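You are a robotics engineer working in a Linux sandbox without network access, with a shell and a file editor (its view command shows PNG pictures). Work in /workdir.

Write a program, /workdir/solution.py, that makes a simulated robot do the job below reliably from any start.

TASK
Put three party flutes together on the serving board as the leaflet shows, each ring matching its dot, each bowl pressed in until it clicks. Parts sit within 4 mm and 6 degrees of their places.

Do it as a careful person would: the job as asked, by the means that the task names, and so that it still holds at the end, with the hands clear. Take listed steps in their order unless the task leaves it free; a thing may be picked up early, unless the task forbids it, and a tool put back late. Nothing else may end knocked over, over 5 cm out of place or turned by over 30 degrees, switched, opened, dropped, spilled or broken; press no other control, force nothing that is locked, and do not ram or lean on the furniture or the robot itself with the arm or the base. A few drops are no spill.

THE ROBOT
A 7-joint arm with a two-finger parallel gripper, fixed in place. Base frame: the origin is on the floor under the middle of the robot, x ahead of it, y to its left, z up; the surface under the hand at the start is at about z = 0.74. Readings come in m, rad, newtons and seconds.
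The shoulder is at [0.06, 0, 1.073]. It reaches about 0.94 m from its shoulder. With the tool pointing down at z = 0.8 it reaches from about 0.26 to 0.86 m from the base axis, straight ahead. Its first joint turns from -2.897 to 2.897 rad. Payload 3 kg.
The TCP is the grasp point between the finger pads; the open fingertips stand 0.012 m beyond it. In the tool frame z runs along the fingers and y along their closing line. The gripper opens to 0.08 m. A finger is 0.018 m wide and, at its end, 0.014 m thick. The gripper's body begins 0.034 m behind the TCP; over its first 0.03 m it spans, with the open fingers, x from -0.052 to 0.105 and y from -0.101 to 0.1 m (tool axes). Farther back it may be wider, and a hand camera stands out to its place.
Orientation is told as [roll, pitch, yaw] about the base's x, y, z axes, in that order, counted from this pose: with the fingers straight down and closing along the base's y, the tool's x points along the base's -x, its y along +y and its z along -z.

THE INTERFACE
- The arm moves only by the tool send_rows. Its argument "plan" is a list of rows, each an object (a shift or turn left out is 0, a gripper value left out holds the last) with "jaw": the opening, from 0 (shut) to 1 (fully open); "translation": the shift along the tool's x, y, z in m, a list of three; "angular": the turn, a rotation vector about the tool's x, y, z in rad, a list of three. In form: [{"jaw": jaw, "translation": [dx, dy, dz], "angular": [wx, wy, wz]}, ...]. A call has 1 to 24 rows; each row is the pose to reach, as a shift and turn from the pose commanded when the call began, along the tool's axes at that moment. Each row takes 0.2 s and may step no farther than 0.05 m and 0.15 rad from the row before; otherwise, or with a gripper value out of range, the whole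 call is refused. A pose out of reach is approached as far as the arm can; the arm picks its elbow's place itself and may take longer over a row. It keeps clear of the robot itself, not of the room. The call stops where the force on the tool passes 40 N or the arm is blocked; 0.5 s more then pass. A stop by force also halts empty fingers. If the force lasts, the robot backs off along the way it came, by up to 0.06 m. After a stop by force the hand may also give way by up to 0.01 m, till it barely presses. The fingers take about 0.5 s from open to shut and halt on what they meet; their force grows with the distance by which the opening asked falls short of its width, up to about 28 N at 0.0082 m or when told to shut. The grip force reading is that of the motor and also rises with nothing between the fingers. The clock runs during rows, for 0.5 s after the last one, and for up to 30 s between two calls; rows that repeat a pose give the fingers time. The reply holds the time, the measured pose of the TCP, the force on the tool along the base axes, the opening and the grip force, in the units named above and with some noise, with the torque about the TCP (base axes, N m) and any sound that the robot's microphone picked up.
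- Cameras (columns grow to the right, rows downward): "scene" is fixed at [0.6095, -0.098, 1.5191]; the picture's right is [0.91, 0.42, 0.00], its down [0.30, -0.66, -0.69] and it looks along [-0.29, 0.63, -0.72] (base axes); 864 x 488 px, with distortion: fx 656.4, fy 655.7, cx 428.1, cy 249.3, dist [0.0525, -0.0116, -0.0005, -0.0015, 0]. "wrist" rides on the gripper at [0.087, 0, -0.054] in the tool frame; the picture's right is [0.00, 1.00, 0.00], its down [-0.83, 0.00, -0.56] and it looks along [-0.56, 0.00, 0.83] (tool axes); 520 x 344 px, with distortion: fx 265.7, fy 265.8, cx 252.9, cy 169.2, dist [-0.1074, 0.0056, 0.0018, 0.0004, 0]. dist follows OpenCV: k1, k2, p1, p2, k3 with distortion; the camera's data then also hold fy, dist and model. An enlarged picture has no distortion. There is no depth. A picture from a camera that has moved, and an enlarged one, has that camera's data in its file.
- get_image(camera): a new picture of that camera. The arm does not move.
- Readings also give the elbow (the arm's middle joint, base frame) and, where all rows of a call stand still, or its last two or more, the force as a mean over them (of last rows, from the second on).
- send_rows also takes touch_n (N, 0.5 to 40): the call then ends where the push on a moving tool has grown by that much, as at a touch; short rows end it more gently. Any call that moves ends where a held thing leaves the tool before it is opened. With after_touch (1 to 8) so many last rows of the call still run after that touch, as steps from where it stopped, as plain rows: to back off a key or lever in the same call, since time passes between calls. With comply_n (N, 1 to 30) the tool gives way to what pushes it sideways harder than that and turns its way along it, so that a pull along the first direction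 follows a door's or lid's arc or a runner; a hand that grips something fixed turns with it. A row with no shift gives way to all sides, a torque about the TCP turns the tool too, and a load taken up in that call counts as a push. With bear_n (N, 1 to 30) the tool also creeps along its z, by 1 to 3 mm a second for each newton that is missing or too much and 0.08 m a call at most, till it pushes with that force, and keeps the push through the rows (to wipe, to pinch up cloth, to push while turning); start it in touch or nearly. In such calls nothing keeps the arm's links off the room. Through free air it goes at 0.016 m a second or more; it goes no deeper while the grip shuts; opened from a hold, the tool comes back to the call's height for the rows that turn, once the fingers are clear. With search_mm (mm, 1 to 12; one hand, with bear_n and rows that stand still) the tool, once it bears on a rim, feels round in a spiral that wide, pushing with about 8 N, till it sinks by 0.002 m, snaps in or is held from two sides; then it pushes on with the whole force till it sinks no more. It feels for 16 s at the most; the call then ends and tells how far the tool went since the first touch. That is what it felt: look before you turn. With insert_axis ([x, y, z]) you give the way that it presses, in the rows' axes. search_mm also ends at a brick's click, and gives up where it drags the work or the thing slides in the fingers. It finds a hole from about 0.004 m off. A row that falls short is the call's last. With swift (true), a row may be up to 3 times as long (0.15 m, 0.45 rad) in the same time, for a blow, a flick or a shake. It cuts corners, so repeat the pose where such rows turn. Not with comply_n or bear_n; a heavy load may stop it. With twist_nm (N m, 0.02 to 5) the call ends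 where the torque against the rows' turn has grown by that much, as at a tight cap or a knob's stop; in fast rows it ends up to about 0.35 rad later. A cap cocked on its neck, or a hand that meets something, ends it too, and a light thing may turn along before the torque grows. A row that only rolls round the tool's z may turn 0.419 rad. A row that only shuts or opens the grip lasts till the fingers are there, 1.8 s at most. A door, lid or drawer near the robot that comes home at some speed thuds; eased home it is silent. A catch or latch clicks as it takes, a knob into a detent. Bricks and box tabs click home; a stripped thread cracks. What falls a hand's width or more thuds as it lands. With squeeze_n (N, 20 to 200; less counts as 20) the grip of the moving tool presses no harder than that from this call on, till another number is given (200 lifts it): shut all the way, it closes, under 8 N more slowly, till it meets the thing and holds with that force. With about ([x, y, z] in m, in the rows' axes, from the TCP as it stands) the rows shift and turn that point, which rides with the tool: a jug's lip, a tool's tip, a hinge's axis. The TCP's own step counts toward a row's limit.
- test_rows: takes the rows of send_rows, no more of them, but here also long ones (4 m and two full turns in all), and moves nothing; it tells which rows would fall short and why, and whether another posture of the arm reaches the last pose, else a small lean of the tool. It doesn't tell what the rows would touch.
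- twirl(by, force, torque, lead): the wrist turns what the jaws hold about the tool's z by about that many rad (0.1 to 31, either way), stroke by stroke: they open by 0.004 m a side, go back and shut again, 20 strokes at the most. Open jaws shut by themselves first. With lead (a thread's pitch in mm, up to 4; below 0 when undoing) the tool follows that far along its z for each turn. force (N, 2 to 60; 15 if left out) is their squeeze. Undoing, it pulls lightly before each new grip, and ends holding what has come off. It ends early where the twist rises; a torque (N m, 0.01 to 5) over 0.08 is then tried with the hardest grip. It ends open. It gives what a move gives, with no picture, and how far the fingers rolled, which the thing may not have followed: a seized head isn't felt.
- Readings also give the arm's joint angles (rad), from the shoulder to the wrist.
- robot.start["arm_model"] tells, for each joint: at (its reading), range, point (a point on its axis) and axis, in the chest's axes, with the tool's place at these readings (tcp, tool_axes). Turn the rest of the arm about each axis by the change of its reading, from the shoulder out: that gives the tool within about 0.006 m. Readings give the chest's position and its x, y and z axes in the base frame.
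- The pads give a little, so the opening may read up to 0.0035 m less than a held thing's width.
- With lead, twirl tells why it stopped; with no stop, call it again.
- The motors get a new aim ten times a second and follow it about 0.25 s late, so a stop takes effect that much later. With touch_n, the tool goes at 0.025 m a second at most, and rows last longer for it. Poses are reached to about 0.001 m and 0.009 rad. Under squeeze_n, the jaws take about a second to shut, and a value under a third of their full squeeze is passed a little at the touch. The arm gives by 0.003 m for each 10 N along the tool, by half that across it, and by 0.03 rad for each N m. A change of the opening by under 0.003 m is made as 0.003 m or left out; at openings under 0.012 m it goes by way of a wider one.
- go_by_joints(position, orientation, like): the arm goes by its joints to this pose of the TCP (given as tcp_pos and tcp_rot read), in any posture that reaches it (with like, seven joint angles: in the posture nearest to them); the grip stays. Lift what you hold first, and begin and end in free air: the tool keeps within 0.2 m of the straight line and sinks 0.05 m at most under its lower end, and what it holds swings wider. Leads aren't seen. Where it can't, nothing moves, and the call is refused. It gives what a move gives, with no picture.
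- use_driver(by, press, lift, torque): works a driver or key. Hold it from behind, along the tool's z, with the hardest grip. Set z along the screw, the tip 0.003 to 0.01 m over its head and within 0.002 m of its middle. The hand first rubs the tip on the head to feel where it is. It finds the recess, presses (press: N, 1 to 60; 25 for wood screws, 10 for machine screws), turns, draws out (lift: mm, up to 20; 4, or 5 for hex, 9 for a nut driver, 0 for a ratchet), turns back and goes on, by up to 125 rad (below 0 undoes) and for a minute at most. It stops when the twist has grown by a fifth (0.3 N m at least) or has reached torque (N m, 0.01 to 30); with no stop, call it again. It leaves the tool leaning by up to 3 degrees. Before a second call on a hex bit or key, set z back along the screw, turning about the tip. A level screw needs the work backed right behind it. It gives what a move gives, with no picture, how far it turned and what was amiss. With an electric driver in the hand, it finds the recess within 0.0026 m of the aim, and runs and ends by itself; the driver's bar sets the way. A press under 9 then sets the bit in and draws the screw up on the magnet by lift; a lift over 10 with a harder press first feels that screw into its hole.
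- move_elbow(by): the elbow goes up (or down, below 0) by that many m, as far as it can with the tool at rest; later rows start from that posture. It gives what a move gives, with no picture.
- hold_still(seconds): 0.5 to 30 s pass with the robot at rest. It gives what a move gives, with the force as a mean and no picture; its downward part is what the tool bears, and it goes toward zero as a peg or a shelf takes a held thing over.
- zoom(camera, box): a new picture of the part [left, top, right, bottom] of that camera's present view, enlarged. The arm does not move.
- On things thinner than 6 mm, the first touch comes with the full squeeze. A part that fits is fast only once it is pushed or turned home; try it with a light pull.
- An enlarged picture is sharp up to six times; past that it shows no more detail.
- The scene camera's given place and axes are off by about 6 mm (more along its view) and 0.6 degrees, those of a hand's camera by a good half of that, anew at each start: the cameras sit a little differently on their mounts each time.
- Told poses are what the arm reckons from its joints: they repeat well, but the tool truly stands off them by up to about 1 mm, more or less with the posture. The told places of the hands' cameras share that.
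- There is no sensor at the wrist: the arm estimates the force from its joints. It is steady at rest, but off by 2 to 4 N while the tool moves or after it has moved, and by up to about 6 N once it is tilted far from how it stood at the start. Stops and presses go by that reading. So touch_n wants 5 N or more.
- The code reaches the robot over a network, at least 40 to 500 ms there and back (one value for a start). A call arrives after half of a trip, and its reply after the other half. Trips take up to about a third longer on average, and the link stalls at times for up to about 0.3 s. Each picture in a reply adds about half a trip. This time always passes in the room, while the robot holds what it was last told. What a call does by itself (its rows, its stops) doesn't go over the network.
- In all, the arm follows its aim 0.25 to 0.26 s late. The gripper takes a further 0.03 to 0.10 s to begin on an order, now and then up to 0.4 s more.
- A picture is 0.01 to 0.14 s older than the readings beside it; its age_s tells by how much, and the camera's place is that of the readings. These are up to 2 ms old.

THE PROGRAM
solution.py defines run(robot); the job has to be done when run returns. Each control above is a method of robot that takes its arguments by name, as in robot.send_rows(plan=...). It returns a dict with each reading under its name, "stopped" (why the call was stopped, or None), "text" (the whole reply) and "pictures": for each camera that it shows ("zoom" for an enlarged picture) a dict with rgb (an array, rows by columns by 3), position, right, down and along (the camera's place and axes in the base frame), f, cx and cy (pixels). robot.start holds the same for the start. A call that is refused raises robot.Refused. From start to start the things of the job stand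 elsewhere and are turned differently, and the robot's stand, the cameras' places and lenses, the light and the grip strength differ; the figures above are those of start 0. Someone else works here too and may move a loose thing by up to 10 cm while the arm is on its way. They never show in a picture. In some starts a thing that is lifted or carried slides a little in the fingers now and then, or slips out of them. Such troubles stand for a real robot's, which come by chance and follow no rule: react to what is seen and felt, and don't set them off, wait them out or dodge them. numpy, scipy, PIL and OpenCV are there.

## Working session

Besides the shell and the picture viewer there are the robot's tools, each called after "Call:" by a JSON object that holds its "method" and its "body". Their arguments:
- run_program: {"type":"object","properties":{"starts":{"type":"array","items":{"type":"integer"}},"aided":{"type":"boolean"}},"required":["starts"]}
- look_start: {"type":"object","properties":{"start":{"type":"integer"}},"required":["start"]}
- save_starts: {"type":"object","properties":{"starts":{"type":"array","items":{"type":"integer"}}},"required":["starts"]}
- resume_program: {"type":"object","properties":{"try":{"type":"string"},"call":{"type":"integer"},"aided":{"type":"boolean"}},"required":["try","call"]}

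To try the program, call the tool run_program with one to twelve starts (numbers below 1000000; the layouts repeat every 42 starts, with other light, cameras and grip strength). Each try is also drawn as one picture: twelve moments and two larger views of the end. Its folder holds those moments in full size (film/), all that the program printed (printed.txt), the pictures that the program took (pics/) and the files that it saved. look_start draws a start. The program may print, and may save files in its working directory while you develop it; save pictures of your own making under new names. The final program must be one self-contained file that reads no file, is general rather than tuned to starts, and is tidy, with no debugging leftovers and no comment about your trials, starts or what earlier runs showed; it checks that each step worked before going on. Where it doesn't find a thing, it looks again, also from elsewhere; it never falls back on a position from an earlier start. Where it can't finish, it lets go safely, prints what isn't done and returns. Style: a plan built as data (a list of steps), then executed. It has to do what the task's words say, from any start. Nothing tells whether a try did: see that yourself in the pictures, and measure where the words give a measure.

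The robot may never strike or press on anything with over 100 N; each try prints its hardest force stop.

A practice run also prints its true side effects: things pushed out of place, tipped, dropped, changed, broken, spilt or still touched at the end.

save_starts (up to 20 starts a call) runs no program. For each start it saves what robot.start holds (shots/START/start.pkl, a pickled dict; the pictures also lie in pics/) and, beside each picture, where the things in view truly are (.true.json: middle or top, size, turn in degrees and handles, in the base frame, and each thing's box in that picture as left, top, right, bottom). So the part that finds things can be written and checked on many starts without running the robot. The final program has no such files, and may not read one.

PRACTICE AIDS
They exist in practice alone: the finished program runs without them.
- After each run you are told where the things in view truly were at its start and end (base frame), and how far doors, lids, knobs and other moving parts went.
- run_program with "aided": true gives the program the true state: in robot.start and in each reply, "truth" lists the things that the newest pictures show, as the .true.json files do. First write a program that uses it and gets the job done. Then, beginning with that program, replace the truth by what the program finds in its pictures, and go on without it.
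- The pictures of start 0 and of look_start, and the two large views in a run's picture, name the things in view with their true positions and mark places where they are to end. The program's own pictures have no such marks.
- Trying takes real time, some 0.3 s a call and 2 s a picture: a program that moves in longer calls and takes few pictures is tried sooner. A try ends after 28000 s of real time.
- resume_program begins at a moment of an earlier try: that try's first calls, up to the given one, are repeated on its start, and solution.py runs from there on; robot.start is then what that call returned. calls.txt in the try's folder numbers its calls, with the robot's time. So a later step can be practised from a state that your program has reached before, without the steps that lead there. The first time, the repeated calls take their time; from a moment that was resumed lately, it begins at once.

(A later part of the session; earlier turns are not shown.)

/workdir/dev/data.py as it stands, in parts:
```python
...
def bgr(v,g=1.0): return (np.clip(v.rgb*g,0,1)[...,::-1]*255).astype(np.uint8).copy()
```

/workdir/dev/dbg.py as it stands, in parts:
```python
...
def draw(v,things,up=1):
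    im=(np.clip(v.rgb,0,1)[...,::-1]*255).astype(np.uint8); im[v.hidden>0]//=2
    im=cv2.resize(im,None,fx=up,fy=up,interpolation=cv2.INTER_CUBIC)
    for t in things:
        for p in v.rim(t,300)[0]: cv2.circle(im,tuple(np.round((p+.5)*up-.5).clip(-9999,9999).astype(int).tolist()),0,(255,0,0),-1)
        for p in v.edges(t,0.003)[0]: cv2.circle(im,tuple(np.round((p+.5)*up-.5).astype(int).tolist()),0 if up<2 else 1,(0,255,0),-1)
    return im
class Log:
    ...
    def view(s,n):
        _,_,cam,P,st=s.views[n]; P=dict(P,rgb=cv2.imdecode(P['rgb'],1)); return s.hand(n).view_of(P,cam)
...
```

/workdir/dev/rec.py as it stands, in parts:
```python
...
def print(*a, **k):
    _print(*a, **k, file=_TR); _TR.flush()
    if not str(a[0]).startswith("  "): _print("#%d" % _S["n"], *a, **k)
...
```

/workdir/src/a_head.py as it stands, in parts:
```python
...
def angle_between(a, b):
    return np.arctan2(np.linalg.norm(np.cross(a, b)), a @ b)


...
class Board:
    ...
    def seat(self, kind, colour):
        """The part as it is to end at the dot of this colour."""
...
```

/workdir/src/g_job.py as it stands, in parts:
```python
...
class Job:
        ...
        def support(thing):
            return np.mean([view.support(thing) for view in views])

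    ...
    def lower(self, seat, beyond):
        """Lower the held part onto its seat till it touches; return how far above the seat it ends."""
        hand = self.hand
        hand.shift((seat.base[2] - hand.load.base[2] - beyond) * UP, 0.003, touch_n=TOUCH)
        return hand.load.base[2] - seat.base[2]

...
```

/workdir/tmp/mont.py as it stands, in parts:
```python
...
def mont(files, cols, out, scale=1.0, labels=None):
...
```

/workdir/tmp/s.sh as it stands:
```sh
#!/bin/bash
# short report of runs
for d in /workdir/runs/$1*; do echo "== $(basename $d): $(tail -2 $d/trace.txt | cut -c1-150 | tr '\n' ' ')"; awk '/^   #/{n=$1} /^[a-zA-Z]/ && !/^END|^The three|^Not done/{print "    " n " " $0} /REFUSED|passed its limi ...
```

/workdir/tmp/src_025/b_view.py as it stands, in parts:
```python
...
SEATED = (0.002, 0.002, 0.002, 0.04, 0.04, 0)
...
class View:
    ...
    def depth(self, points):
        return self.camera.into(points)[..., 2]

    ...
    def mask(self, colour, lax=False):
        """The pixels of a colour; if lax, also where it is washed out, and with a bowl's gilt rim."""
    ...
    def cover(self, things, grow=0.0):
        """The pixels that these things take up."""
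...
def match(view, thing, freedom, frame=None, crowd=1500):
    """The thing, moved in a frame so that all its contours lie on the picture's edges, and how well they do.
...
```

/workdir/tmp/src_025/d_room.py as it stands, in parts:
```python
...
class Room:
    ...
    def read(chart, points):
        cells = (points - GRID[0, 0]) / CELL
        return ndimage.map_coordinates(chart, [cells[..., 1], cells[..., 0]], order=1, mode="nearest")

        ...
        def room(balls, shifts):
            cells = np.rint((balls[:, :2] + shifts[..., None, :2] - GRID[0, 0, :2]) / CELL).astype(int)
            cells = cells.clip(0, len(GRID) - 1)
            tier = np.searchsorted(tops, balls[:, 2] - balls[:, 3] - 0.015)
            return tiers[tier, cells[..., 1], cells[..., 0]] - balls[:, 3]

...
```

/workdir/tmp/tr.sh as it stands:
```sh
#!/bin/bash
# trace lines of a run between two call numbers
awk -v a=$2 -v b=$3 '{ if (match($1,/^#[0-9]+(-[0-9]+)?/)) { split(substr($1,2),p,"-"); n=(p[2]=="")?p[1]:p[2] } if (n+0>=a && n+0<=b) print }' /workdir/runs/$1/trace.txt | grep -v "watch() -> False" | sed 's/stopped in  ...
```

Call:
{"method": "run_program", "body": {"starts": [88,87,90,91,92,93,94,96,97,98,109,110]}}

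```text
start 88: the program ran to its end; ended at 454 s after 288 calls; force stops 0; side effects: none; picture: runs/027_start88/film.png
truly, at the start (base frame, m): 
truly, at the end (base frame, m): serving board middle [0.544, 0.107, 0.749], turned 155.0 degrees; flute foot middle [0.619, 0.06, 0.768], turned 110.0 degrees; red marker ring middle [0.619, 0.06, 0.765], turned -39.0 degrees; flute foot middle [0.539, 0.097, 0.768], turned 108.0 degrees; teal marker ring middle [0.539, 0.097, 0.765], turned -16.0 degrees; flute foot middle [0.461, 0.134, 0.768], turned -152.0 degrees; purple marker ring middle [0.461, 0.135, 0.765], turned 122.0 degrees; flute bowl middle [0.619, 0.06, 0.848], turned 174.0 degrees; flute bowl middle [0.539, 0.097, 0.848], turned -179.0 degrees; flute bowl middle [0.461, 0.134, 0.848], turned -148.0 degrees
#288 The three flutes are put together.
#288 END calls=288 clock=454 cpu=64

start 87: the program ran to its end; ended at 478 s after 332 calls; force stops 0; side effects: none; picture: runs/027_start87/film.png
truly, at the start (base frame, m): serving board middle [0.408, 0.021, 0.749], turned -174.0 degrees; flute foot middle [0.677, 0.251, 0.756], turned -171.0 degrees; red marker ring middle [0.463, 0.17, 0.745], turned 131.0 degrees; flute foot middle [0.426, 0.459, 0.756], turned -45.0 degrees; teal marker ring middle [0.71, 0.029, 0.745], turned 70.0 degrees; flute foot middle [0.503, 0.337, 0.756], turned -12.0 degrees; purple marker ring middle [0.636, -0.173, 0.745], turned 72.0 degrees; flute bowl middle [0.454, -0.112, 0.816], turned -114.0 degrees; flute bowl middle [0.465, -0.243, 0.816], turned -77.0 degrees; flute bowl middle [0.67, -0.045, 0.816], turned -87.0 degrees; flute leaflet middle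 [0.88, 0.133, 0.873], turned -92.0 degrees
truly, at the end (base frame, m): serving board middle [0.408, 0.021, 0.749], turned -174.0 degrees; flute foot middle [0.497, 0.022, 0.768], turned 107.0 degrees; red marker ring middle [0.496, 0.021, 0.765], turned 109.0 degrees; flute foot middle [0.323, 0.001, 0.768], turned -73.0 degrees; teal marker ring middle [0.408, 0.011, 0.765], turned 53.0 degrees; flute foot middle [0.408, 0.012, 0.768], turned 2.0 degrees; purple marker ring middle [0.323, 0.001, 0.765], turned 117.0 degrees; flute bowl middle [0.408, 0.012, 0.848], turned -82.0 degrees; flute bowl middle [0.497, 0.022, 0.848], turned 70.0 degrees; flute bowl middle [0.323, 0.001, 0.848], turned -130.0 degrees
#38 put the foot at the red dot: the foot is not as it was seen
#332 The three flutes are put together.
#332 END calls=332 clock=477 cpu=76

start 90: the program ran to its end; ended at 447 s after 288 calls; force stops 0; side effects: none; picture: runs/027_start90/film.png
truly, at the start (base frame, m): 
truly, at the end (base frame, m): serving board middle [0.43, 0.353, 0.749], turned -167.0 degrees; flute foot middle [0.433, 0.342, 0.768], turned -79.0 degrees; red marker ring middle [0.518, 0.362, 0.765], turned 122.0 degrees; flute foot middle [0.519, 0.363, 0.768], turned 26.0 degrees; teal marker ring middle [0.433, 0.342, 0.765], turned 123.0 degrees; flute foot middle [0.347, 0.322, 0.768], turned 40.0 degrees; purple marker ring middle [0.348, 0.321, 0.765], turned -135.0 degrees; flute bowl middle [0.519, 0.363, 0.848], turned 172.0 degrees; flute bowl middle [0.433, 0.342, 0.848], turned 178.0 degrees; flute bowl middle [0.347, 0.322, 0.848], turned -83.0 degrees
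#32 put the foot at the red dot: something has been moved
#213 put the bowl at the red dot: the bowl was not seen in its place
#288 The three flutes are put together.
#288 END calls=288 clock=446 cpu=66

start 91: the program ran to its end; ended at 614 s after 332 calls; force stops 0; side effects: none; picture: runs/027_start91/film.png
truly, at the start (base frame, m): serving board middle [0.381, 0.433, 0.749], turned 92.0 degrees; flute foot middle [0.138, 0.601, 0.756], turned -36.0 degrees; red marker ring middle [0.545, 0.58, 0.745], turned 45.0 degrees; flute foot middle [0.248, 0.706, 0.756], turned 108.0 degrees; teal marker ring middle [0.666, 0.485, 0.745], turned -46.0 degrees; flute foot middle [0.417, 0.676, 0.756], turned 47.0 degrees; purple marker ring middle [0.343, 0.765, 0.745], turned -30.0 degrees; flute bowl middle [0.553, 0.314, 0.816], turned -32.0 degrees; flute bowl middle [0.723, 0.34, 0.816], turned -53.0 degrees; flute bowl middle [0.615, 0.516, 0.816], turned -50.0 degrees
truly, at the end (base frame, m): serving board middle [0.381, 0.433, 0.749], turned 92.0 degrees; flute foot middle [0.367, 0.522, 0.768], turned -67.0 degrees; red marker ring middle [0.375, 0.345, 0.765], turned 67.0 degrees; flute foot middle [0.37, 0.433, 0.768], turned 17.0 degrees; teal marker ring middle [0.37, 0.433, 0.765], turned 7.0 degrees; flute foot middle [0.375, 0.345, 0.768], turned 39.0 degrees; purple marker ring middle [0.367, 0.522, 0.765], turned -139.0 degrees; flute bowl middle [0.37, 0.433, 0.848], turned -81.0 degrees; flute bowl middle [0.375, 0.345, 0.848], turned -112.0 degrees; flute bowl middle [0.367, 0.522, 0.848], turned -77.0 degrees; flute leaflet middle [0.681, 0.715, 0.873], turned -54.0 degrees
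#89 put the foot at the red dot: the foot is not as it was seen
#165 put the ring at the teal dot: a part had to be put elsewhere first
#259 put the bowl at the purple dot: the bowl was not seen in its place
#332 The three flutes are put together.
#332 END calls=332 clock=614 cpu=74

start 92: the program ran to its end; ended at 441 s after 307 calls; force stops 0; side effects: none; picture: runs/027_start92/film.png
truly, at the start (base frame, m): serving board middle [0.493, 0.526, 0.749], turned -62.0 degrees; flute foot middle [0.242, 0.656, 0.756], turned 44.0 degrees; red marker ring middle [0.679, 0.305, 0.745], turned -166.0 degrees; flute foot middle [0.325, 0.696, 0.756], turned -82.0 degrees; teal marker ring middle [0.304, 0.457, 0.745], turned -63.0 degrees; flute foot middle [0.437, 0.78, 0.756], turned -43.0 degrees; purple marker ring middle [0.674, 0.53, 0.745], turned -7.0 degrees; flute bowl middle [0.485, 0.304, 0.816], turned -40.0 degrees; flute bowl middle [0.598, 0.288, 0.816], turned -27.0 degrees; flute bowl middle [0.691, 0.385, 0.816], turned -53.0 degrees
truly, at the end (base frame, m): serving board middle [0.493, 0.526, 0.749], turned -62.0 degrees; flute foot middle [0.46, 0.609, 0.768], turned -1.0 degrees; red marker ring middle [0.459, 0.609, 0.765], turned -160.0 degrees; flute foot middle [0.5, 0.531, 0.768], turned -118.0 degrees; teal marker ring middle [0.501, 0.532, 0.765], turned -85.0 degrees; flute foot middle [0.543, 0.453, 0.768], turned -126.0 degrees; purple marker ring middle [0.543, 0.454, 0.765], turned 60.0 degrees; flute bowl middle [0.5, 0.531, 0.848], turned -125.0 degrees; flute bowl middle [0.46, 0.609, 0.848], turned 160.0 degrees; flute bowl middle [0.543, 0.453, 0.848], turned -135.0 degrees; flute leaflet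 middle [0.779, 0.654, 0.873], turned -44.0 degrees
#307 The three flutes are put together.
#307 END calls=307 clock=441 cpu=63

start 93: the program ran to its end; ended at 509 s after 283 calls; force stops 0; side effects: none; picture: runs/027_start93/film.png
truly, at the start (base frame, m): 
truly, at the end (base frame, m): serving board middle [0.299, 0.54, 0.749], turned -42.0 degrees; flute foot middle [0.241, 0.605, 0.768], turned 53.0 degrees; red marker ring middle [0.24, 0.606, 0.765], turned -75.0 degrees; flute foot middle [0.371, 0.488, 0.768], turned -59.0 degrees; teal marker ring middle [0.306, 0.547, 0.765], turned -178.0 degrees; flute foot middle [0.306, 0.547, 0.768], turned 104.0 degrees; purple marker ring middle [0.372, 0.489, 0.765], turned 123.0 degrees; flute bowl middle [0.306, 0.547, 0.848], turned -106.0 degrees; flute bowl middle [0.241, 0.605, 0.848], turned -116.0 degrees; flute bowl middle [0.371, 0.488, 0.848], turned -86.0 degrees; flute leaflet middle [0.503, 0.835, 0.873], turned -58.0 degrees
#103 put the foot at the purple dot: the foot was not seen in its place
#283 The three flutes are put together.
#283 END calls=283 clock=508 cpu=58

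start 94: the program ran to its end; ended at 414 s after 288 calls; force stops 0; side effects: none; picture: runs/027_start94/film.png
truly, at the start (base frame, m): 
truly, at the end (base frame, m): serving board middle [0.497, 0.532, 0.749], turned -46.0 degrees; flute foot middle [0.441, 0.603, 0.768], turned -77.0 degrees; red marker ring middle [0.441, 0.604, 0.765], turned 76.0 degrees; flute foot middle [0.505, 0.539, 0.768], turned -57.0 degrees; teal marker ring middle [0.505, 0.54, 0.765], turned 151.0 degrees; flute foot middle [0.566, 0.475, 0.768], turned -69.0 degrees; purple marker ring middle [0.566, 0.475, 0.765], turned 179.0 degrees; flute bowl middle [0.441, 0.603, 0.848], turned -145.0 degrees; flute bowl middle [0.505, 0.539, 0.848], turned -142.0 degrees; flute bowl middle [0.566, 0.475, 0.848], turned -132.0 degrees; flute leaflet middle [0.806, 0.708, 0.873], turned -51.0 degrees
#288 The three flutes are put together.
#288 END calls=288 clock=414 cpu=58

start 96: the program ran to its end; ended at 506 s after 295 calls; force stops 0; side effects: none; picture: runs/027_start96/film.png
truly, at the start (base frame, m): 
truly, at the end (base frame, m): serving board middle [0.303, 0.402, 0.749], turned 58.0 degrees; flute foot middle [0.342, 0.482, 0.768], turned 93.0 degrees; red marker ring middle [0.246, 0.333, 0.765], turned 20.0 degrees; flute foot middle [0.295, 0.407, 0.768], turned 147.0 degrees; teal marker ring middle [0.296, 0.407, 0.765], turned 38.0 degrees; flute foot middle [0.247, 0.333, 0.768], turned 75.0 degrees; purple marker ring middle [0.342, 0.482, 0.765], turned 75.0 degrees; flute bowl middle [0.342, 0.482, 0.848], turned -40.0 degrees; flute bowl middle [0.295, 0.407, 0.848], turned -94.0 degrees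; flute bowl middle [0.247, 0.333, 0.848], turned -49.0 degrees
#58 put the foot at the teal dot: the foot is not as it was seen
#295 The three flutes are put together.
#295 END calls=295 clock=506 cpu=65

start 97: the program ran to its end; ended at 427 s after 289 calls; force stops 0; side effects: none; picture: runs/027_start97/film.png
truly, at the start (base frame, m): 
truly, at the end (base frame, m): serving board middle [0.573, 0.129, 0.749], turned -86.0 degrees; flute foot middle [0.582, 0.13, 0.768], turned -57.0 degrees; red marker ring middle [0.576, 0.217, 0.765], turned -14.0 degrees; flute foot middle [0.576, 0.216, 0.768], turned 30.0 degrees; teal marker ring middle [0.582, 0.131, 0.765], turned 127.0 degrees; flute foot middle [0.59, 0.041, 0.768], turned 115.0 degrees; purple marker ring middle [0.59, 0.042, 0.765], turned 20.0 degrees; flute bowl middle [0.576, 0.216, 0.848], turned -162.0 degrees; flute bowl middle [0.582, 0.13, 0.848], turned 146.0 degrees; flute bowl middle [0.59, 0.041, 0.848], turned -139.0 degrees; flute leaflet middle [0.905, 0.021, 0.873], turned -94.0 degrees
#289 The three flutes are put together.
#289 END calls=289 clock=427 cpu=65

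start 98: the program ran to its end; ended at 549 s after 357 calls; force stops 0; side effects: none; picture: runs/027_start98/film.png
truly, at the start (base frame, m): serving board middle [0.219, 0.634, 0.749], turned -1.0 degrees; flute foot middle [0.211, 0.75, 0.756], turned -172.0 degrees; red marker ring middle [0.485, 0.671, 0.745], turned -122.0 degrees; flute foot middle [0.169, 0.459, 0.756], turned 49.0 degrees; teal marker ring middle [0.015, 0.826, 0.745], turned 126.0 degrees; flute foot middle [-0.15, 0.727, 0.756], turned -22.0 degrees; purple marker ring middle [0.259, 0.461, 0.745], turned 165.0 degrees; flute bowl middle [0.389, 0.496, 0.816], turned -32.0 degrees; flute bowl middle [0.467, 0.562, 0.816], turned -15.0 degrees; flute bowl middle [0.423, 0.753, 0.816], turned 34.0 degrees
truly, at the end (base frame, m): serving board middle [0.219, 0.634, 0.749], turned -1.0 degrees; flute foot middle [0.219, 0.643, 0.768], turned -128.0 degrees; red marker ring middle [0.131, 0.646, 0.765], turned -85.0 degrees; flute foot middle [0.13, 0.645, 0.768], turned 48.0 degrees; teal marker ring middle [0.22, 0.643, 0.765], turned 51.0 degrees; flute foot middle [0.307, 0.641, 0.768], turned -89.0 degrees; purple marker ring middle [0.308, 0.641, 0.765], turned -174.0 degrees; flute bowl middle [0.307, 0.641, 0.848], turned -149.0 degrees; flute bowl middle [0.219, 0.643, 0.848], turned 143.0 degrees; flute bowl middle [0.13, 0.645, 0.848], turned 138.0 degrees; flute leaflet middle [0.285, 0.978, 0.873], turned 5.0 degrees
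#239 put the bowl at the purple dot: the bowl was not seen in its place
#357 The three flutes are put together.
#357 END calls=357 clock=549 cpu=69

start 109: the program ran to its end; ended at 443 s after 266 calls; force stops 0; side effects: none; picture: runs/027_start109/film.png
truly, at the start (base frame, m): 
truly, at the end (base frame, m): serving board middle [0.523, 0.063, 0.749], turned -96.0 degrees; flute foot middle [0.532, 0.063, 0.768], turned 171.0 degrees; red marker ring middle [0.541, 0.149, 0.765], turned 98.0 degrees; flute foot middle [0.524, -0.026, 0.768], turned 160.0 degrees; teal marker ring middle [0.532, 0.064, 0.765], turned 92.0 degrees; flute foot middle [0.541, 0.149, 0.768], turned -120.0 degrees; purple marker ring middle [0.523, -0.026, 0.765], turned -92.0 degrees; flute bowl middle [0.541, 0.149, 0.848], turned 161.0 degrees; flute bowl middle [0.524, -0.026, 0.848], turned -175.0 degrees; flute bowl middle [0.532, 0.063, 0.848], turned 166.0 degrees; flute leaflet middle [0.865, 0.002, 0.873], turned -85.0 degrees
#266 The three flutes are put together.
#266 END calls=266 clock=443 cpu=65

start 110: the program ran to its end; ended at 686 s after 443 calls; force stops 0; side effects: none; picture: runs/027_start110/film.png
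truly, at the start (base frame, m): serving board middle [0.331, 0.387, 0.749], turned -77.0 degrees; flute foot middle [0.202, 0.61, 0.756], turned 75.0 degrees; red marker ring middle [0.598, 0.538, 0.745], turned -39.0 degrees; flute foot middle [0.372, 0.629, 0.756], turned -119.0 degrees; teal marker ring middle [0.497, 0.488, 0.745], turned -91.0 degrees; flute foot middle [0.244, 0.718, 0.756], turned -166.0 degrees; purple marker ring middle [0.539, 0.447, 0.745], turned -73.0 degrees; flute bowl middle [0.511, 0.3, 0.816], turned -69.0 degrees; flute bowl middle [0.65, 0.27, 0.816], turned -37.0 degrees; flute bowl middle [0.642, 0.383, 0.816], turned -50.0 degrees
truly, at the end (base frame, m): serving board middle [0.331, 0.388, 0.749], turned -77.0 degrees; flute foot middle [0.341, 0.391, 0.768], turned -9.0 degrees; red marker ring middle [0.32, 0.475, 0.765], turned -9.0 degrees; flute foot middle [0.32, 0.475, 0.768], turned -126.0 degrees; teal marker ring middle [0.341, 0.39, 0.765], turned 38.0 degrees; flute foot middle [0.361, 0.305, 0.768], turned 156.0 degrees; purple marker ring middle [0.361, 0.305, 0.765], turned -65.0 degrees; flute bowl middle [0.341, 0.391, 0.848], turned -29.0 degrees; flute bowl middle [0.32, 0.475, 0.848], turned 150.0 degrees; flute bowl middle [0.361, 0.305, 0.848], turned -99.0 degrees
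#275 put the ring at the teal dot: the ring did not go into its place
#443 The three flutes are put together.
#443 END calls=443 clock=685 cpu=74
```

```bash
cd /workdir; cp -r src tmp/src_027; for d in runs/027*; do echo -n "$(basename $d):$(grep -c 'heard=snap' $d/trace.txt) "; done; echo; bash tmp/s.sh 027 | grep -v "^== .*The three.*$" ; bash tmp/tr.sh 027_start90 195 222; bash tmp/tr.sh 027_start110 150 290 | cut -c1-170 | head -70
```

```text
027_start109:3 027_start110:3 027_start87:3 027_start88:3 027_start90:3 027_start91:3 027_start92:3 027_start93:3 027_start94:3 027_start96:3 027_start97:3 027_start98:3 
   #258-275 t=392 cpu=4.8 put_aside() -> None 
    #147-275 put the ring at the teal dot: the ring did not go into its place
    #32-38 put the foot at the red dot: the foot is not as it was seen
    #28-32 put the foot at the red dot: something has been moved
    #180-213 put the bowl at the red dot: the bowl was not seen in its place
    #83-89 put the foot at the red dot: the foot is not as it was seen
   #153-165 t=297 cpu=2.1 put_aside() -> None 
    #143-165 put the ring at the teal dot: a part had to be put elsewhere first
    #213-259 put the bowl at the purple dot: the bowl was not seen in its place
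    #71-103 put the foot at the purple dot: the foot was not seen in its place
    #52-58 put the foot at the teal dot: the foot is not as it was seen
    #205-239 put the bowl at the purple dot: the bowl was not seen in its place
#197-198 t=309 cpu=1.1 check_grip() -> None bowl/pink@[-0.0552 -0.      0.003 ]^[ 1. -0. -0.]
#191-199 t=312 cpu=1.9 carry([1 bowl], 0.0170) -> bowl/pink@[0.5175 0.3649 0.9241]^[-0. -0. -1.] q=[ 0.83  0.58 -0.45  2.3   2.19  1.59 -2.75]
#199-200 t=314 cpu=0.0 lower(bowl/pink@[0.5175 0.3649 0.9241]^[-0. -0. -1.], 0.0010) -> 0.0005 [-1.2 -2.6  2.5]
#205 stop=None heard=snap F=[-3.4, -4.2, 19.0]
#200-206 t=319 cpu=0.0 press(('bowl', 'red'), 0.0055) -> 19.0000 [-0.1 -1.9  1.7]
#213-213 t=325 cpu=0.6 sits(view, ('bowl', 'red')) -> None 
#180-213 t=325 fit_part(bowl, red) RAISED
put the bowl at the red dot: the bowl was not seen in its place
#213-213 t=325 cpu=0.5 plan([100]) -> Route(joints=False n=30 rise=6 z=[-0.17  0.27 -0.95]) 
#218-218 t=336 cpu=0.5 sits(view, ('bowl', 'red')) -> True 
#218-218 t=336 cpu=0.0 sits(view, ('bowl', 'teal')) -> False 
#218-218 t=336 cpu=0.0 sits(view, ('bowl', 'purple')) -> False 
#218-218 t=336 cpu=0.0 sits(view, ('ring', 'red')) -> True 
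#218-218 t=336 cpu=0.0 sits(view, ('ring', 'teal')) -> True 
#218-218 t=336 cpu=0.0 sits(view, ('ring', 'purple')) -> True 
#218-218 t=336 cpu=0.4 sits(view, ('foot', 'red')) -> True 
#218-218 t=336 cpu=0.4 sits(view, ('foot', 'teal')) -> True 
#218-218 t=336 cpu=0.4 sits(view, ('foot', 'purple')) -> True 
#213-218 t=336 cpu=2.7 inspect_board() -> None board [0.4296 0.3533 0.7581] -165.69 ('red', 'teal', 'purple')
#218-218 t=336 cpu=0.5 plan([96], 0.0800) -> Route(joints=False n=15 rise=0 z=[ 0.5   0.87 -0.  ]) 
#147-157 t=246 cpu=1.4 pick([1 ring], [7 ring]) -> True w=0.0295 q=[ 0.98  0.81 -0.14  1.75  0.19  0.6  -1.63]
#157-157 t=246 cpu=0.5 plan([48]) -> Route(joints=False n=11 rise=2 z=[-0. -0. -1.]) 
#161-162 t=252 cpu=1.2 check_grip() -> None ring/teal@[-0.0001 -0.      0.0135]^[ 0.  0. -1.]
#157-166 t=258 cpu=1.9 carry([1 ring], 0.0290) -> ring/teal@[0.3411 0.3899 0.76  ]^[0. 0. 1.] q=[ 1.18  0.35 -0.2   2.45  0.2   0.35 -1.43]
#167 stop=row 8: TOUCH heard=None F=[-1.6, 0.9, 1.8]
#166-167 t=260 cpu=0.0 lower(ring/teal@[0.3411 0.3899 0.76  ]^[0. 0. 1.], 0.0000) -> 0.0126 [-1.6  0.9  1.8]
#170 stop=row 7: TOUCH heard=None F=[2.2, -0.6, 0.4]
#169-170 t=264 cpu=0.0 lower(ring/teal@[0.3411 0.3899 0.76  ]^[0. 0. 1.], 0.0000) -> 0.0167 [ 2.2 -0.6  0.4]
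#176 stop=row 9: TOUCH heard=None F=[-1.3, -0.7, 3.9]
#175-176 t=271 cpu=0.0 lower(ring/teal@[0.3411 0.3899 0.76  ]^[0. 0. 1.], 0.0000) -> 0.0121 [-1.3 -0.7  3.9]
#182 stop=row 6: TOUCH heard=None F=[-0.2, -0.3, 3.4]
#181-182 t=278 cpu=0.0 lower(ring/teal@[0.3411 0.3899 0.76  ]^[0. 0. 1.], 0.0000) -> 0.0175 [-0.2 -0.3  3.4]
#188 stop=row 8: TOUCH heard=None F=[1.5, 1.1, 3.8]
#187-188 t=286 cpu=0.0 lower(ring/teal@[0.3411 0.3899 0.76  ]^[0. 0. 1.], 0.0000) -> 0.0120 [1.5 1.1 3.8]
#194 stop=row 7: TOUCH heard=None F=[2.6, 1.4, 3.6]
#193-194 t=293 cpu=0.0 lower(ring/teal@[0.3411 0.3899 0.76  ]^[0. 0. 1.], 0.0000) -> 0.0167 [2.6 1.4 3.6]
#200 stop=row 6: TOUCH heard=None F=[0.1, -2.1, 3.6]
#199-200 t=300 cpu=0.0 lower(ring/teal@[0.3411 0.3899 0.76  ]^[0. 0. 1.], 0.0000) -> 0.0173 [ 0.1 -2.1  3.6]
#206 stop=row 7: TOUCH heard=None F=[1.2, 0.1, 2.1]
#205-206 t=307 cpu=0.0 lower(ring/teal@[0.3411 0.3899 0.76  ]^[0. 0. 1.], 0.0000) -> 0.0149 [1.2 0.1 2.1]
#210 stop=row 7: TOUCH heard=None F=[1.2, -1.9, 5.3]
#209-210 t=312 cpu=0.0 lower(ring/teal@[0.3411 0.3899 0.76  ]^[0. 0. 1.], 0.0000) -> 0.0173 [ 1.2 -1.9  5.3]
#216 stop=row 6: TOUCH heard=None F=[0.1, -1.1, 0.0]
#215-216 t=319 cpu=0.0 lower(ring/teal@[0.3411 0.3899 0.76  ]^[0. 0. 1.], 0.0000) -> 0.0183 [ 0.1 -1.1  0. ]
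#219 stop=row 4: TOUCH heard=None F=[1.5, -2.0, 1.6]
#218-219 t=323 cpu=0.0 lower(ring/teal@[0.3411 0.3899 0.76  ]^[0. 0. 1.], 0.0000) -> 0.0240 [ 1.5 -2.   1.6]
#225 stop=row 4: TOUCH heard=None F=[1.0, -2.0, 4.3]
#224-225 t=329 cpu=0.0 lower(ring/teal@[0.3411 0.3899 0.76  ]^[0. 0. 1.], 0.0000) -> 0.0241 [ 1.  -2.   4.3]
#231 stop=row 3: TOUCH heard=None F=[0.6, -0.3, 4.7]
#230-231 t=336 cpu=0.0 lower(ring/teal@[0.3411 0.3899 0.76  ]^[0. 0. 1.], 0.0000) -> 0.0240 [ 0.6 -0.3  4.7]
#236 stop=row 4: TOUCH heard=None F=[0.9, 0.6, 3.3]
#235-236 t=341 cpu=0.0 lower(ring/teal@[0.3411 0.3899 0.76  ]^[0. 0. 1.], 0.0000) -> 0.0243 [0.9 0.6 3.3]
#239 stop=row 4: TOUCH heard=None F=[0.6, 0.6, 1.9]
#238-239 t=344 cpu=0.0 lower(ring/teal@[0.3411 0.3899 0.76  ]^[0. 0. 1.], 0.0000) -> 0.0238 [0.6 0.6 1.9]
#245 stop=row 4: TOUCH heard=None F=[0.7, -0.2, 2.7]
#244-245 t=351 cpu=0.0 lower(ring/teal@[0.3411 0.3899 0.76  ]^[0. 0. 1.], 0.0000) -> 0.0239 [ 0.7 -0.2  2.7]
#249 stop=row 4: TOUCH heard=None F=[-0.9, -0.3, 4.3]
#248-249 t=355 cpu=0.0 lower(ring/teal@[0.3411 0.3899 0.76  ]^[0. 0. 1.], 0.0000) -> 0.0240 [-0.9 -0.3  4.3]
#253 stop=row 4: TOUCH heard=None F=[-1.2, -0.2, 1.7]
#252-253 t=360 cpu=0.0 lower(ring/teal@[0.3411 0.3899 0.76  ]^[0. 0. 1.], 0.0000) -> 0.0240 [-1.2 -0.2  1.7]
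#257 stop=row 4: TOUCH heard=None F=[1.3, 0.0, 1.5]
#256-257 t=364 cpu=0.0 lower(ring/teal@[0.3411 0.3899 0.76  ]^[0. 0. 1.], 0.0000) -> 0.0241 [1.3 0.  1.5]
#258-258 t=365 cpu=3.6 plan([1632]) -> Route(joints=True n=5 rise=3 z=[ 0.  0. -1.]) 
#267-268 t=381 cpu=1.0 check_grip() -> None ring/teal@[ 0.0003 -0.      0.0136]^[ 0.001 -0.    -1.   ]
#258-272 t=387 cpu=4.8 carry([100 ring], 0.0060) -> ring/teal@[0.11 0.59 0.75]^[0. 0. 1.] q=[ 0.68  0.9   0.82  1.95 -0.99  0.76 -1.56]
#273 stop=row 8: TOUCH heard=None F=[-0.6, -0.1, 3.9]
#272-273 t=389 cpu=0.0 lower(ring/teal@[0.11 0.59 0.75]^[0. 0. 1.], 0.0220) -> -0.0098 [-0.6 -0.1  3.9]
#258-275 t=392 cpu=4.8 put_aside() -> None 
#147-275 t=392 fit_part(ring, teal) RAISED
put the ring at the teal dot: the ring did not go into its place
#275-275 t=392 cpu=0.3 plan([100]) -> Route(joints=False n=35 rise=5 z=[-0.31 -0.07 -0.95]) 
#280-280 t=404 cpu=0.0 sits(view, ('bowl', 'red')) -> False 
#280-280 t=404 cpu=0.0 sits(view, ('bowl', 'teal')) -> False 
#280-280 t=404 cpu=0.0 sits(view, ('bowl', 'purple')) -> False 
#280-280 t=404 cpu=0.0 sits(view, ('ring', 'red')) -> True 
#280-280 t=404 cpu=0.0 sits(view, ('ring', 'teal')) -> False 
#280-280 t=404 cpu=0.0 sits(view, ('ring', 'purple')) -> False 
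#280-280 t=404 cpu=0.5 sits(view, ('foot', 'red')) -> True 
#280-280 t=404 cpu=0.5 sits(view, ('foot', 'teal')) -> True 
#280-280 t=404 cpu=0.5 sits(view, ('foot', 'purple')) -> True 
#275-280 t=404 cpu=2.3 inspect_board() -> None board [0.3309 0.3875 0.758 ] -76.77 ('red', 'teal', 'purple')
#280-280 t=404 cpu=1.3 plan([168], 0.0500) -> Route(joints=False n=11 rise=0 z=[-0.21 -0.12 -0.97]) 
```

```bash
cd /workdir && cat > tmp/t27.py <<'EOF'
exec(open('dev/data.py').read())
ims=[]
for run,n,step in (('027_start90',213,('bowl','red')),('027_start91',259,('bowl','purple')),('027_start98',239,('bowl','purple')),('027_start93',103,('foot','purple'))):
    L=Log(run); v=L.view(n); r=L.room(n); seat=r.board.seat(*step)
    seen=match(v,seat,SEATED)[0]
    before=[t for t in r.seats+r.loose if v.depth(t.middle)<v.depth(seat.middle)-0.002]
    whole=v.cover([seat]); shown=(whole&~v.hidden&~v.cover(before,0.001))>0
    print(run,shown.sum()/whole.sum(),v.mask(seat.colour)[shown].mean(),seen.middle-seat.middle,angle_between(seen.axis,seat.axis),v.support(seen),v.support(seat))
    ims.append(draw(v,[seen],1.3))
mont(ims,2,'tmp/a.png')
EOF
python3 tmp/t27.py
```

```text
027_start90 0.9483463396506875 0.9440308254963428 [-0.0003 -0.005  -0.0013] 0.021691773636103855 0.9770114942528736 0.4367816091954023
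027_start91 0.9491905215394095 0.9098796033994334 [ 0.0048  0.0003 -0.0007] 0.009706947809227024 0.8045977011494253 0.45454545454545453
027_start98 0.9485110470701249 0.9693471068800216 [ 0.     -0.0042  0.0001] 0.013645953198149114 0.945054945054945 0.6666666666666666
027_start93 1.0 0.7274525968672713 [-0.0027 -0.0031 -0.001 ] 0.021581838293429915 0.4537037037037037 0.39622641509433965
```

View /workdir/tmp/a.png

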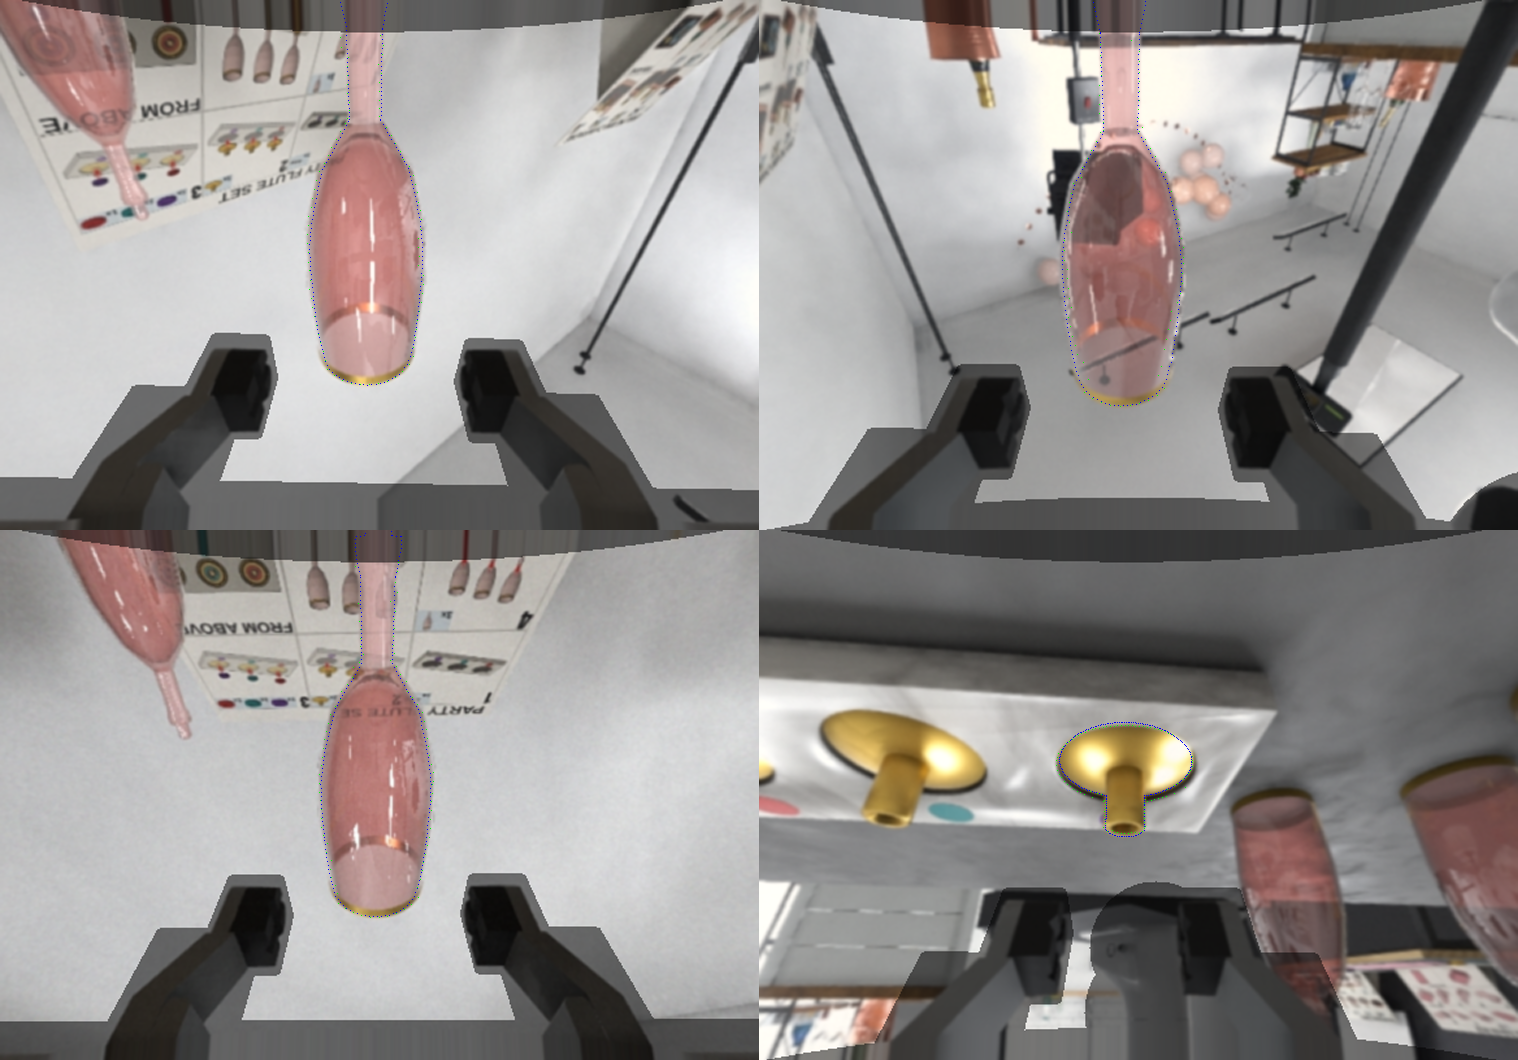

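```bash
cd /workdir && grep -h "lower(ring" runs/0{17,19,20,24,25,27}*/trace.txt | grep "0.0000) ->" | sed 's/.*-> //' | awk '{printf "%.3f\n",$1}' | sort -n | uniq -c | tr '\n' ';'; echo; for k in foot bowl; do grep -h "lower($k" runs/0{17,19,20,24,25,27}*/trace.txt | grep "0.0010) ->" | sed 's/.*-> //' | awk '{printf "%.3f\n",$1}' | sort -n | uniq -c | tr -s ' ' | tr '\n' ';'; echo; done; grep -c "lower(ring" runs/0{17,19,20,24,25,27}*/trace.txt | grep -v ":3$"; python3 - <<'EOF'
exec(open('/workdir/dev/data.py').read())
L=Log('027_start110')
for n in (166,167,168,169,170,176,182,219):
    r=L.calls[n][4]; print(n,r['tcp_pos'],r['ft_force'],r['torque'],r['stopped'])
print(L.calls[167][4]['text'][:600])
v=L.view(162); cv2.imwrite('/workdir/tmp/a.png',bgr(v))
EOF
bash tmp/tr.sh 027_start110 281 330 | grep -E "lower|carry|pick|check" | cut -c1-170
```

```text
      1 -0.001;     29 -0.000;    100 0.000;     70 0.001;      2 0.003;      1 0.004;      2 0.012;      1 0.013;      1 0.014;      2 0.015;      6 0.017;      2 0.018;      3 0.020;      3 0.021;      4 0.022;     10 0.024;      1 0.025;
 2 -0.002; 84 -0.001; 68 -0.000; 36 0.000; 12 0.001; 2 0.002; 9 0.004; 47 0.005; 10 0.006;
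 1 -0.002; 4 -0.001; 6 -0.000; 17 0.000; 116 0.001; 47 0.002; 6 0.003; 5 0.007; 2 0.008; 2 0.009; 2 0.012; 1 0.013; 1 0.014; 6 0.018; 4 0.019;
runs/017_start30/trace.txt:2
runs/019_start59/trace.txt:10
runs/019_start60/trace.txt:7
runs/024_start95/trace.txt:4
runs/025_start103/trace.txt:8
runs/025_start105/trace.txt:4
runs/027_start110/trace.txt:23
166 [0.3418, 0.3896, 0.803] [0.1, -0.6, 1.9] [-0.01, -0.14, -0.04] None
167 [0.3416, 0.3903, 0.7861] [-1.6, 0.9, 1.8] [-0.05, -0.35, 0.12] stopped in row 8: the force on the tool changed by as much as was asked; the commanded pose now lies on the row's line, as far along as the tool got
168 [0.3415, 0.3902, 0.7921] [1.0, -1.2, 0.3] [-0.01, 0.07, 0.02] None
169 [0.3394, 0.3918, 0.8027] [0.9, 1.2, 2.4] [-0.05, 0.12, -0.09] None
170 [0.3396, 0.3912, 0.7902] [2.2, -0.6, 0.4] [0.07, 0.22, 0.15] stopped in row 7: the force on the tool changed by as much as was asked; the commanded pose now lies on the row's line, as far along as the tool got
176 [0.3423, 0.3881, 0.7856] [-1.3, -0.7, 3.9] [-0.01, -0.12, 0.0] stopped in row 9: the force on the tool changed by as much as was asked; the commanded pose now lies on the row's line, as far along as the tool got
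182 [0.3389, 0.3896, 0.791] [-0.2, -0.3, 3.4] [0.07, -0.09, -0.03] stopped in row 6: the force on the tool changed by as much as was asked; the commanded pose now lies on the row's line, as far along as the tool got
219 [0.3465, 0.3901, 0.7975] [1.5, -2.0, 1.6] [0.06, 0.12, 0.01] stopped in row 4: the force on the tool changed by as much as was asked; the commanded pose now lies on the row's line, as far along as the tool got
clock: 260.0
tcp_pos: [0.3416, 0.3903, 0.7861]
tcp_rot: [-0.002, 0.0, 2.231]
ft_force: [-1.6, 0.9, 1.8]
torque: [-0.05, -0.35, 0.12]
grip_width: 0.0295
gripper_force: 36.3
joint angles: [1.157, 0.4, -0.176, 2.435, 0.22, 0.316, -1.443]
elbow: [0.1529, 0.176, 1.3319]
joints allow a turn about the tool's z of: [4.189, -3.142]
chest position: [0.0001, -0.0001, 1.0731]
chest axes: [[1.0, 0.0, 0.0], [0.0, 1.0, 0.0], [0.0, 0.0, 1.0]]
stopped in row 8: the force on the tool changed by as much as was asked; the commanded pose now lies on the row's line, as far along as the tool got
#280-292 t=426 cpu=2.6 pick([1 ring], [7 ring]) -> True w=0.0291 q=[ 0.83  0.87  0.64  1.87 -0.43  0.76  1.15]
#297-298 t=436 cpu=0.9 check_grip() -> None ring/teal@[-0.0032  0.      0.0155]^[ 0.251 -0.    -0.968]
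#292-302 t=442 cpu=1.5 carry([1 ring], 0.0290) -> ring/teal@[0.3411 0.3899 0.76  ]^[0. 0. 1.] q=[ 0.22  0.54  0.73  2.25 -0.66  0.83  0.01]
#302-303 t=445 cpu=0.0 lower(ring/teal@[0.3411 0.3899 0.76  ]^[0. 0. 1.], 0.0000) -> 0.0006 [-0.3  0.2  2.5]
#306-317 t=467 cpu=1.6 pick([1 ring], [7 ring]) -> True w=0.0298 q=[ 0.32  0.97  0.58  1.58 -0.86  1.01 -0.54]
#321-322 t=474 cpu=0.9 check_grip() -> None ring/purple@[-0.0035 -0.      0.0156]^[ 0.25   0.    -0.968]
#317-326 t=480 cpu=1.5 carry([1 ring], 0.0290) -> ring/purple@[0.3613 0.3042 0.76  ]^[0. 0. 1.] q=[ 0.01  0.39  0.76  2.48 -0.9   0.67 -0.42]
#326-327 t=482 cpu=0.0 lower(ring/purple@[0.3613 0.3042 0.76  ]^[0. 0. 1.], 0.0000) -> -0.0000 [1.4 0.7 3. ]
```

View /workdir/tmp/a.png

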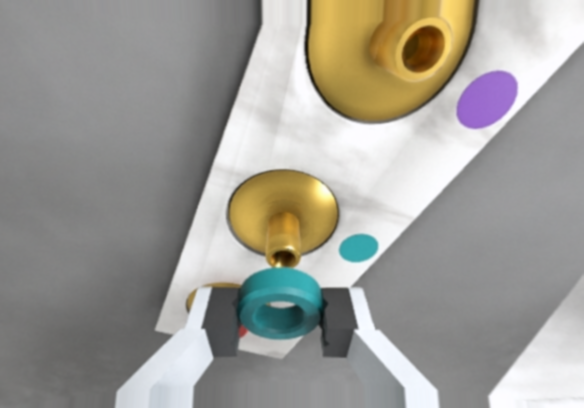

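```bash
cd /workdir && for k in foot bowl ring; do echo $k; for f in runs/0{17,19,20,24,25,27}*/trace.txt; do n=$(grep -c "lower($k" $f); if [ $n -gt 3 ]; then echo "  $(basename $(dirname $f)): $(grep "lower($k" $f | sed 's/.*-> //' | awk '{printf "%.1f ",$1*1000}')"; fi; done; done
```

```text
foot
  017_start50: -0.7 5.0 6.3 0.2 -0.2 
  019_start64: -1.1 6.1 5.8 5.0 5.4 4.8 4.9 5.0 5.6 4.9 5.0 4.3 4.9 5.3 5.3 4.4 4.8 4.6 4.3 5.0 -9.2 -0.5 -1.3 
  020_start67: -0.7 5.0 6.2 6.1 0.3 4.9 5.8 5.5 -0.3 
  020_start73: -0.5 5.0 5.7 -0.2 4.8 4.9 5.1 5.7 -0.1 
  020_start81: 4.8 5.4 -0.1 -0.7 -0.8 
  024_start51: 4.7 -0.2 -0.8 -0.8 
  025_start102: -0.4 0.0 5.1 5.3 4.2 5.3 3.9 5.3 4.2 4.7 1.8 
  025_start104: -0.8 -0.1 5.5 5.0 5.3 -0.7 
  027_start110: -0.5 5.1 5.4 5.0 -0.1 4.4 5.5 5.5 -0.6 
  027_start90: 4.4 5.4 5.0 -0.5 -0.3 0.1 
  027_start91: 5.0 4.9 -0.5 0.1 0.1 
  027_start93: 0.1 -0.1 4.5 -0.5 
  027_start94: -0.2 -0.0 4.7 0.2 
  027_start98: 5.0 5.4 5.1 -0.1 5.6 5.1 5.5 -0.2 -0.3 
bowl
  017_start30: 6.3 0.8 0.8 0.2 0.2 0.8 0.1 1.3 1.2 
  017_start54: 12.0 1.1 0.8 0.7 
  019_start57: 1.4 1.4 12.1 1.1 1.3 
  019_start60: 2.2 0.5 1.9 1.9 
  019_start63: 1.9 0.8 1.2 0.5 
  020_start67: 0.3 2.8 1.2 1.9 
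  020_start71: 1.4 1.4 18.5 18.7 18.0 18.9 18.1 18.3 18.1 18.7 18.2 19.0 7.1 8.7 7.0 8.5 7.4 8.2 7.5 7.4 7.6 0.5 0.2 0.7 -4.2 
  020_start79: 1.1 1.1 0.9 0.9 
  024_start45: 0.5 0.3 0.8 0.2 
  024_start49: 0.5 0.1 0.6 1.0 
  024_start89: 13.6 2.6 2.4 1.6 
  024_start95: 2.2 1.7 1.1 1.1 
  025_start100: 0.0 1.4 2.2 1.5 
  025_start103: -1.6 -0.8 0.8 1.4 1.4 
  025_start85: 0.1 1.0 1.3 1.3 1.0 
  025_start88: -0.1 0.6 0.2 0.4 0.8 0.4 0.1 0.5 0.2 1.6 2.1 
  027_start91: 1.1 0.9 1.2 1.6 
  027_start96: 1.4 13.3 2.6 1.3 
ring
  019_start59: 21.7 20.9 21.3 21.9 21.7 22.1 21.5 1.3 0.8 0.8 
  019_start60: 19.9 19.7 24.8 23.8 3.4 0.4 0.6 
  024_start95: 1.1 0.6 -9.8 0.3 
  025_start103: 13.7 19.6 16.5 17.4 14.7 3.9 0.3 1.1 
  025_start105: 0.9 0.0 -9.1 1.3 
  027_start110: 0.1 12.6 16.7 12.1 17.5 12.0 16.7 17.3 14.9 17.3 18.3 24.0 24.1 24.0 24.3 23.8 23.9 24.0 24.0 24.1 -9.8 0.6 -0.0 
```

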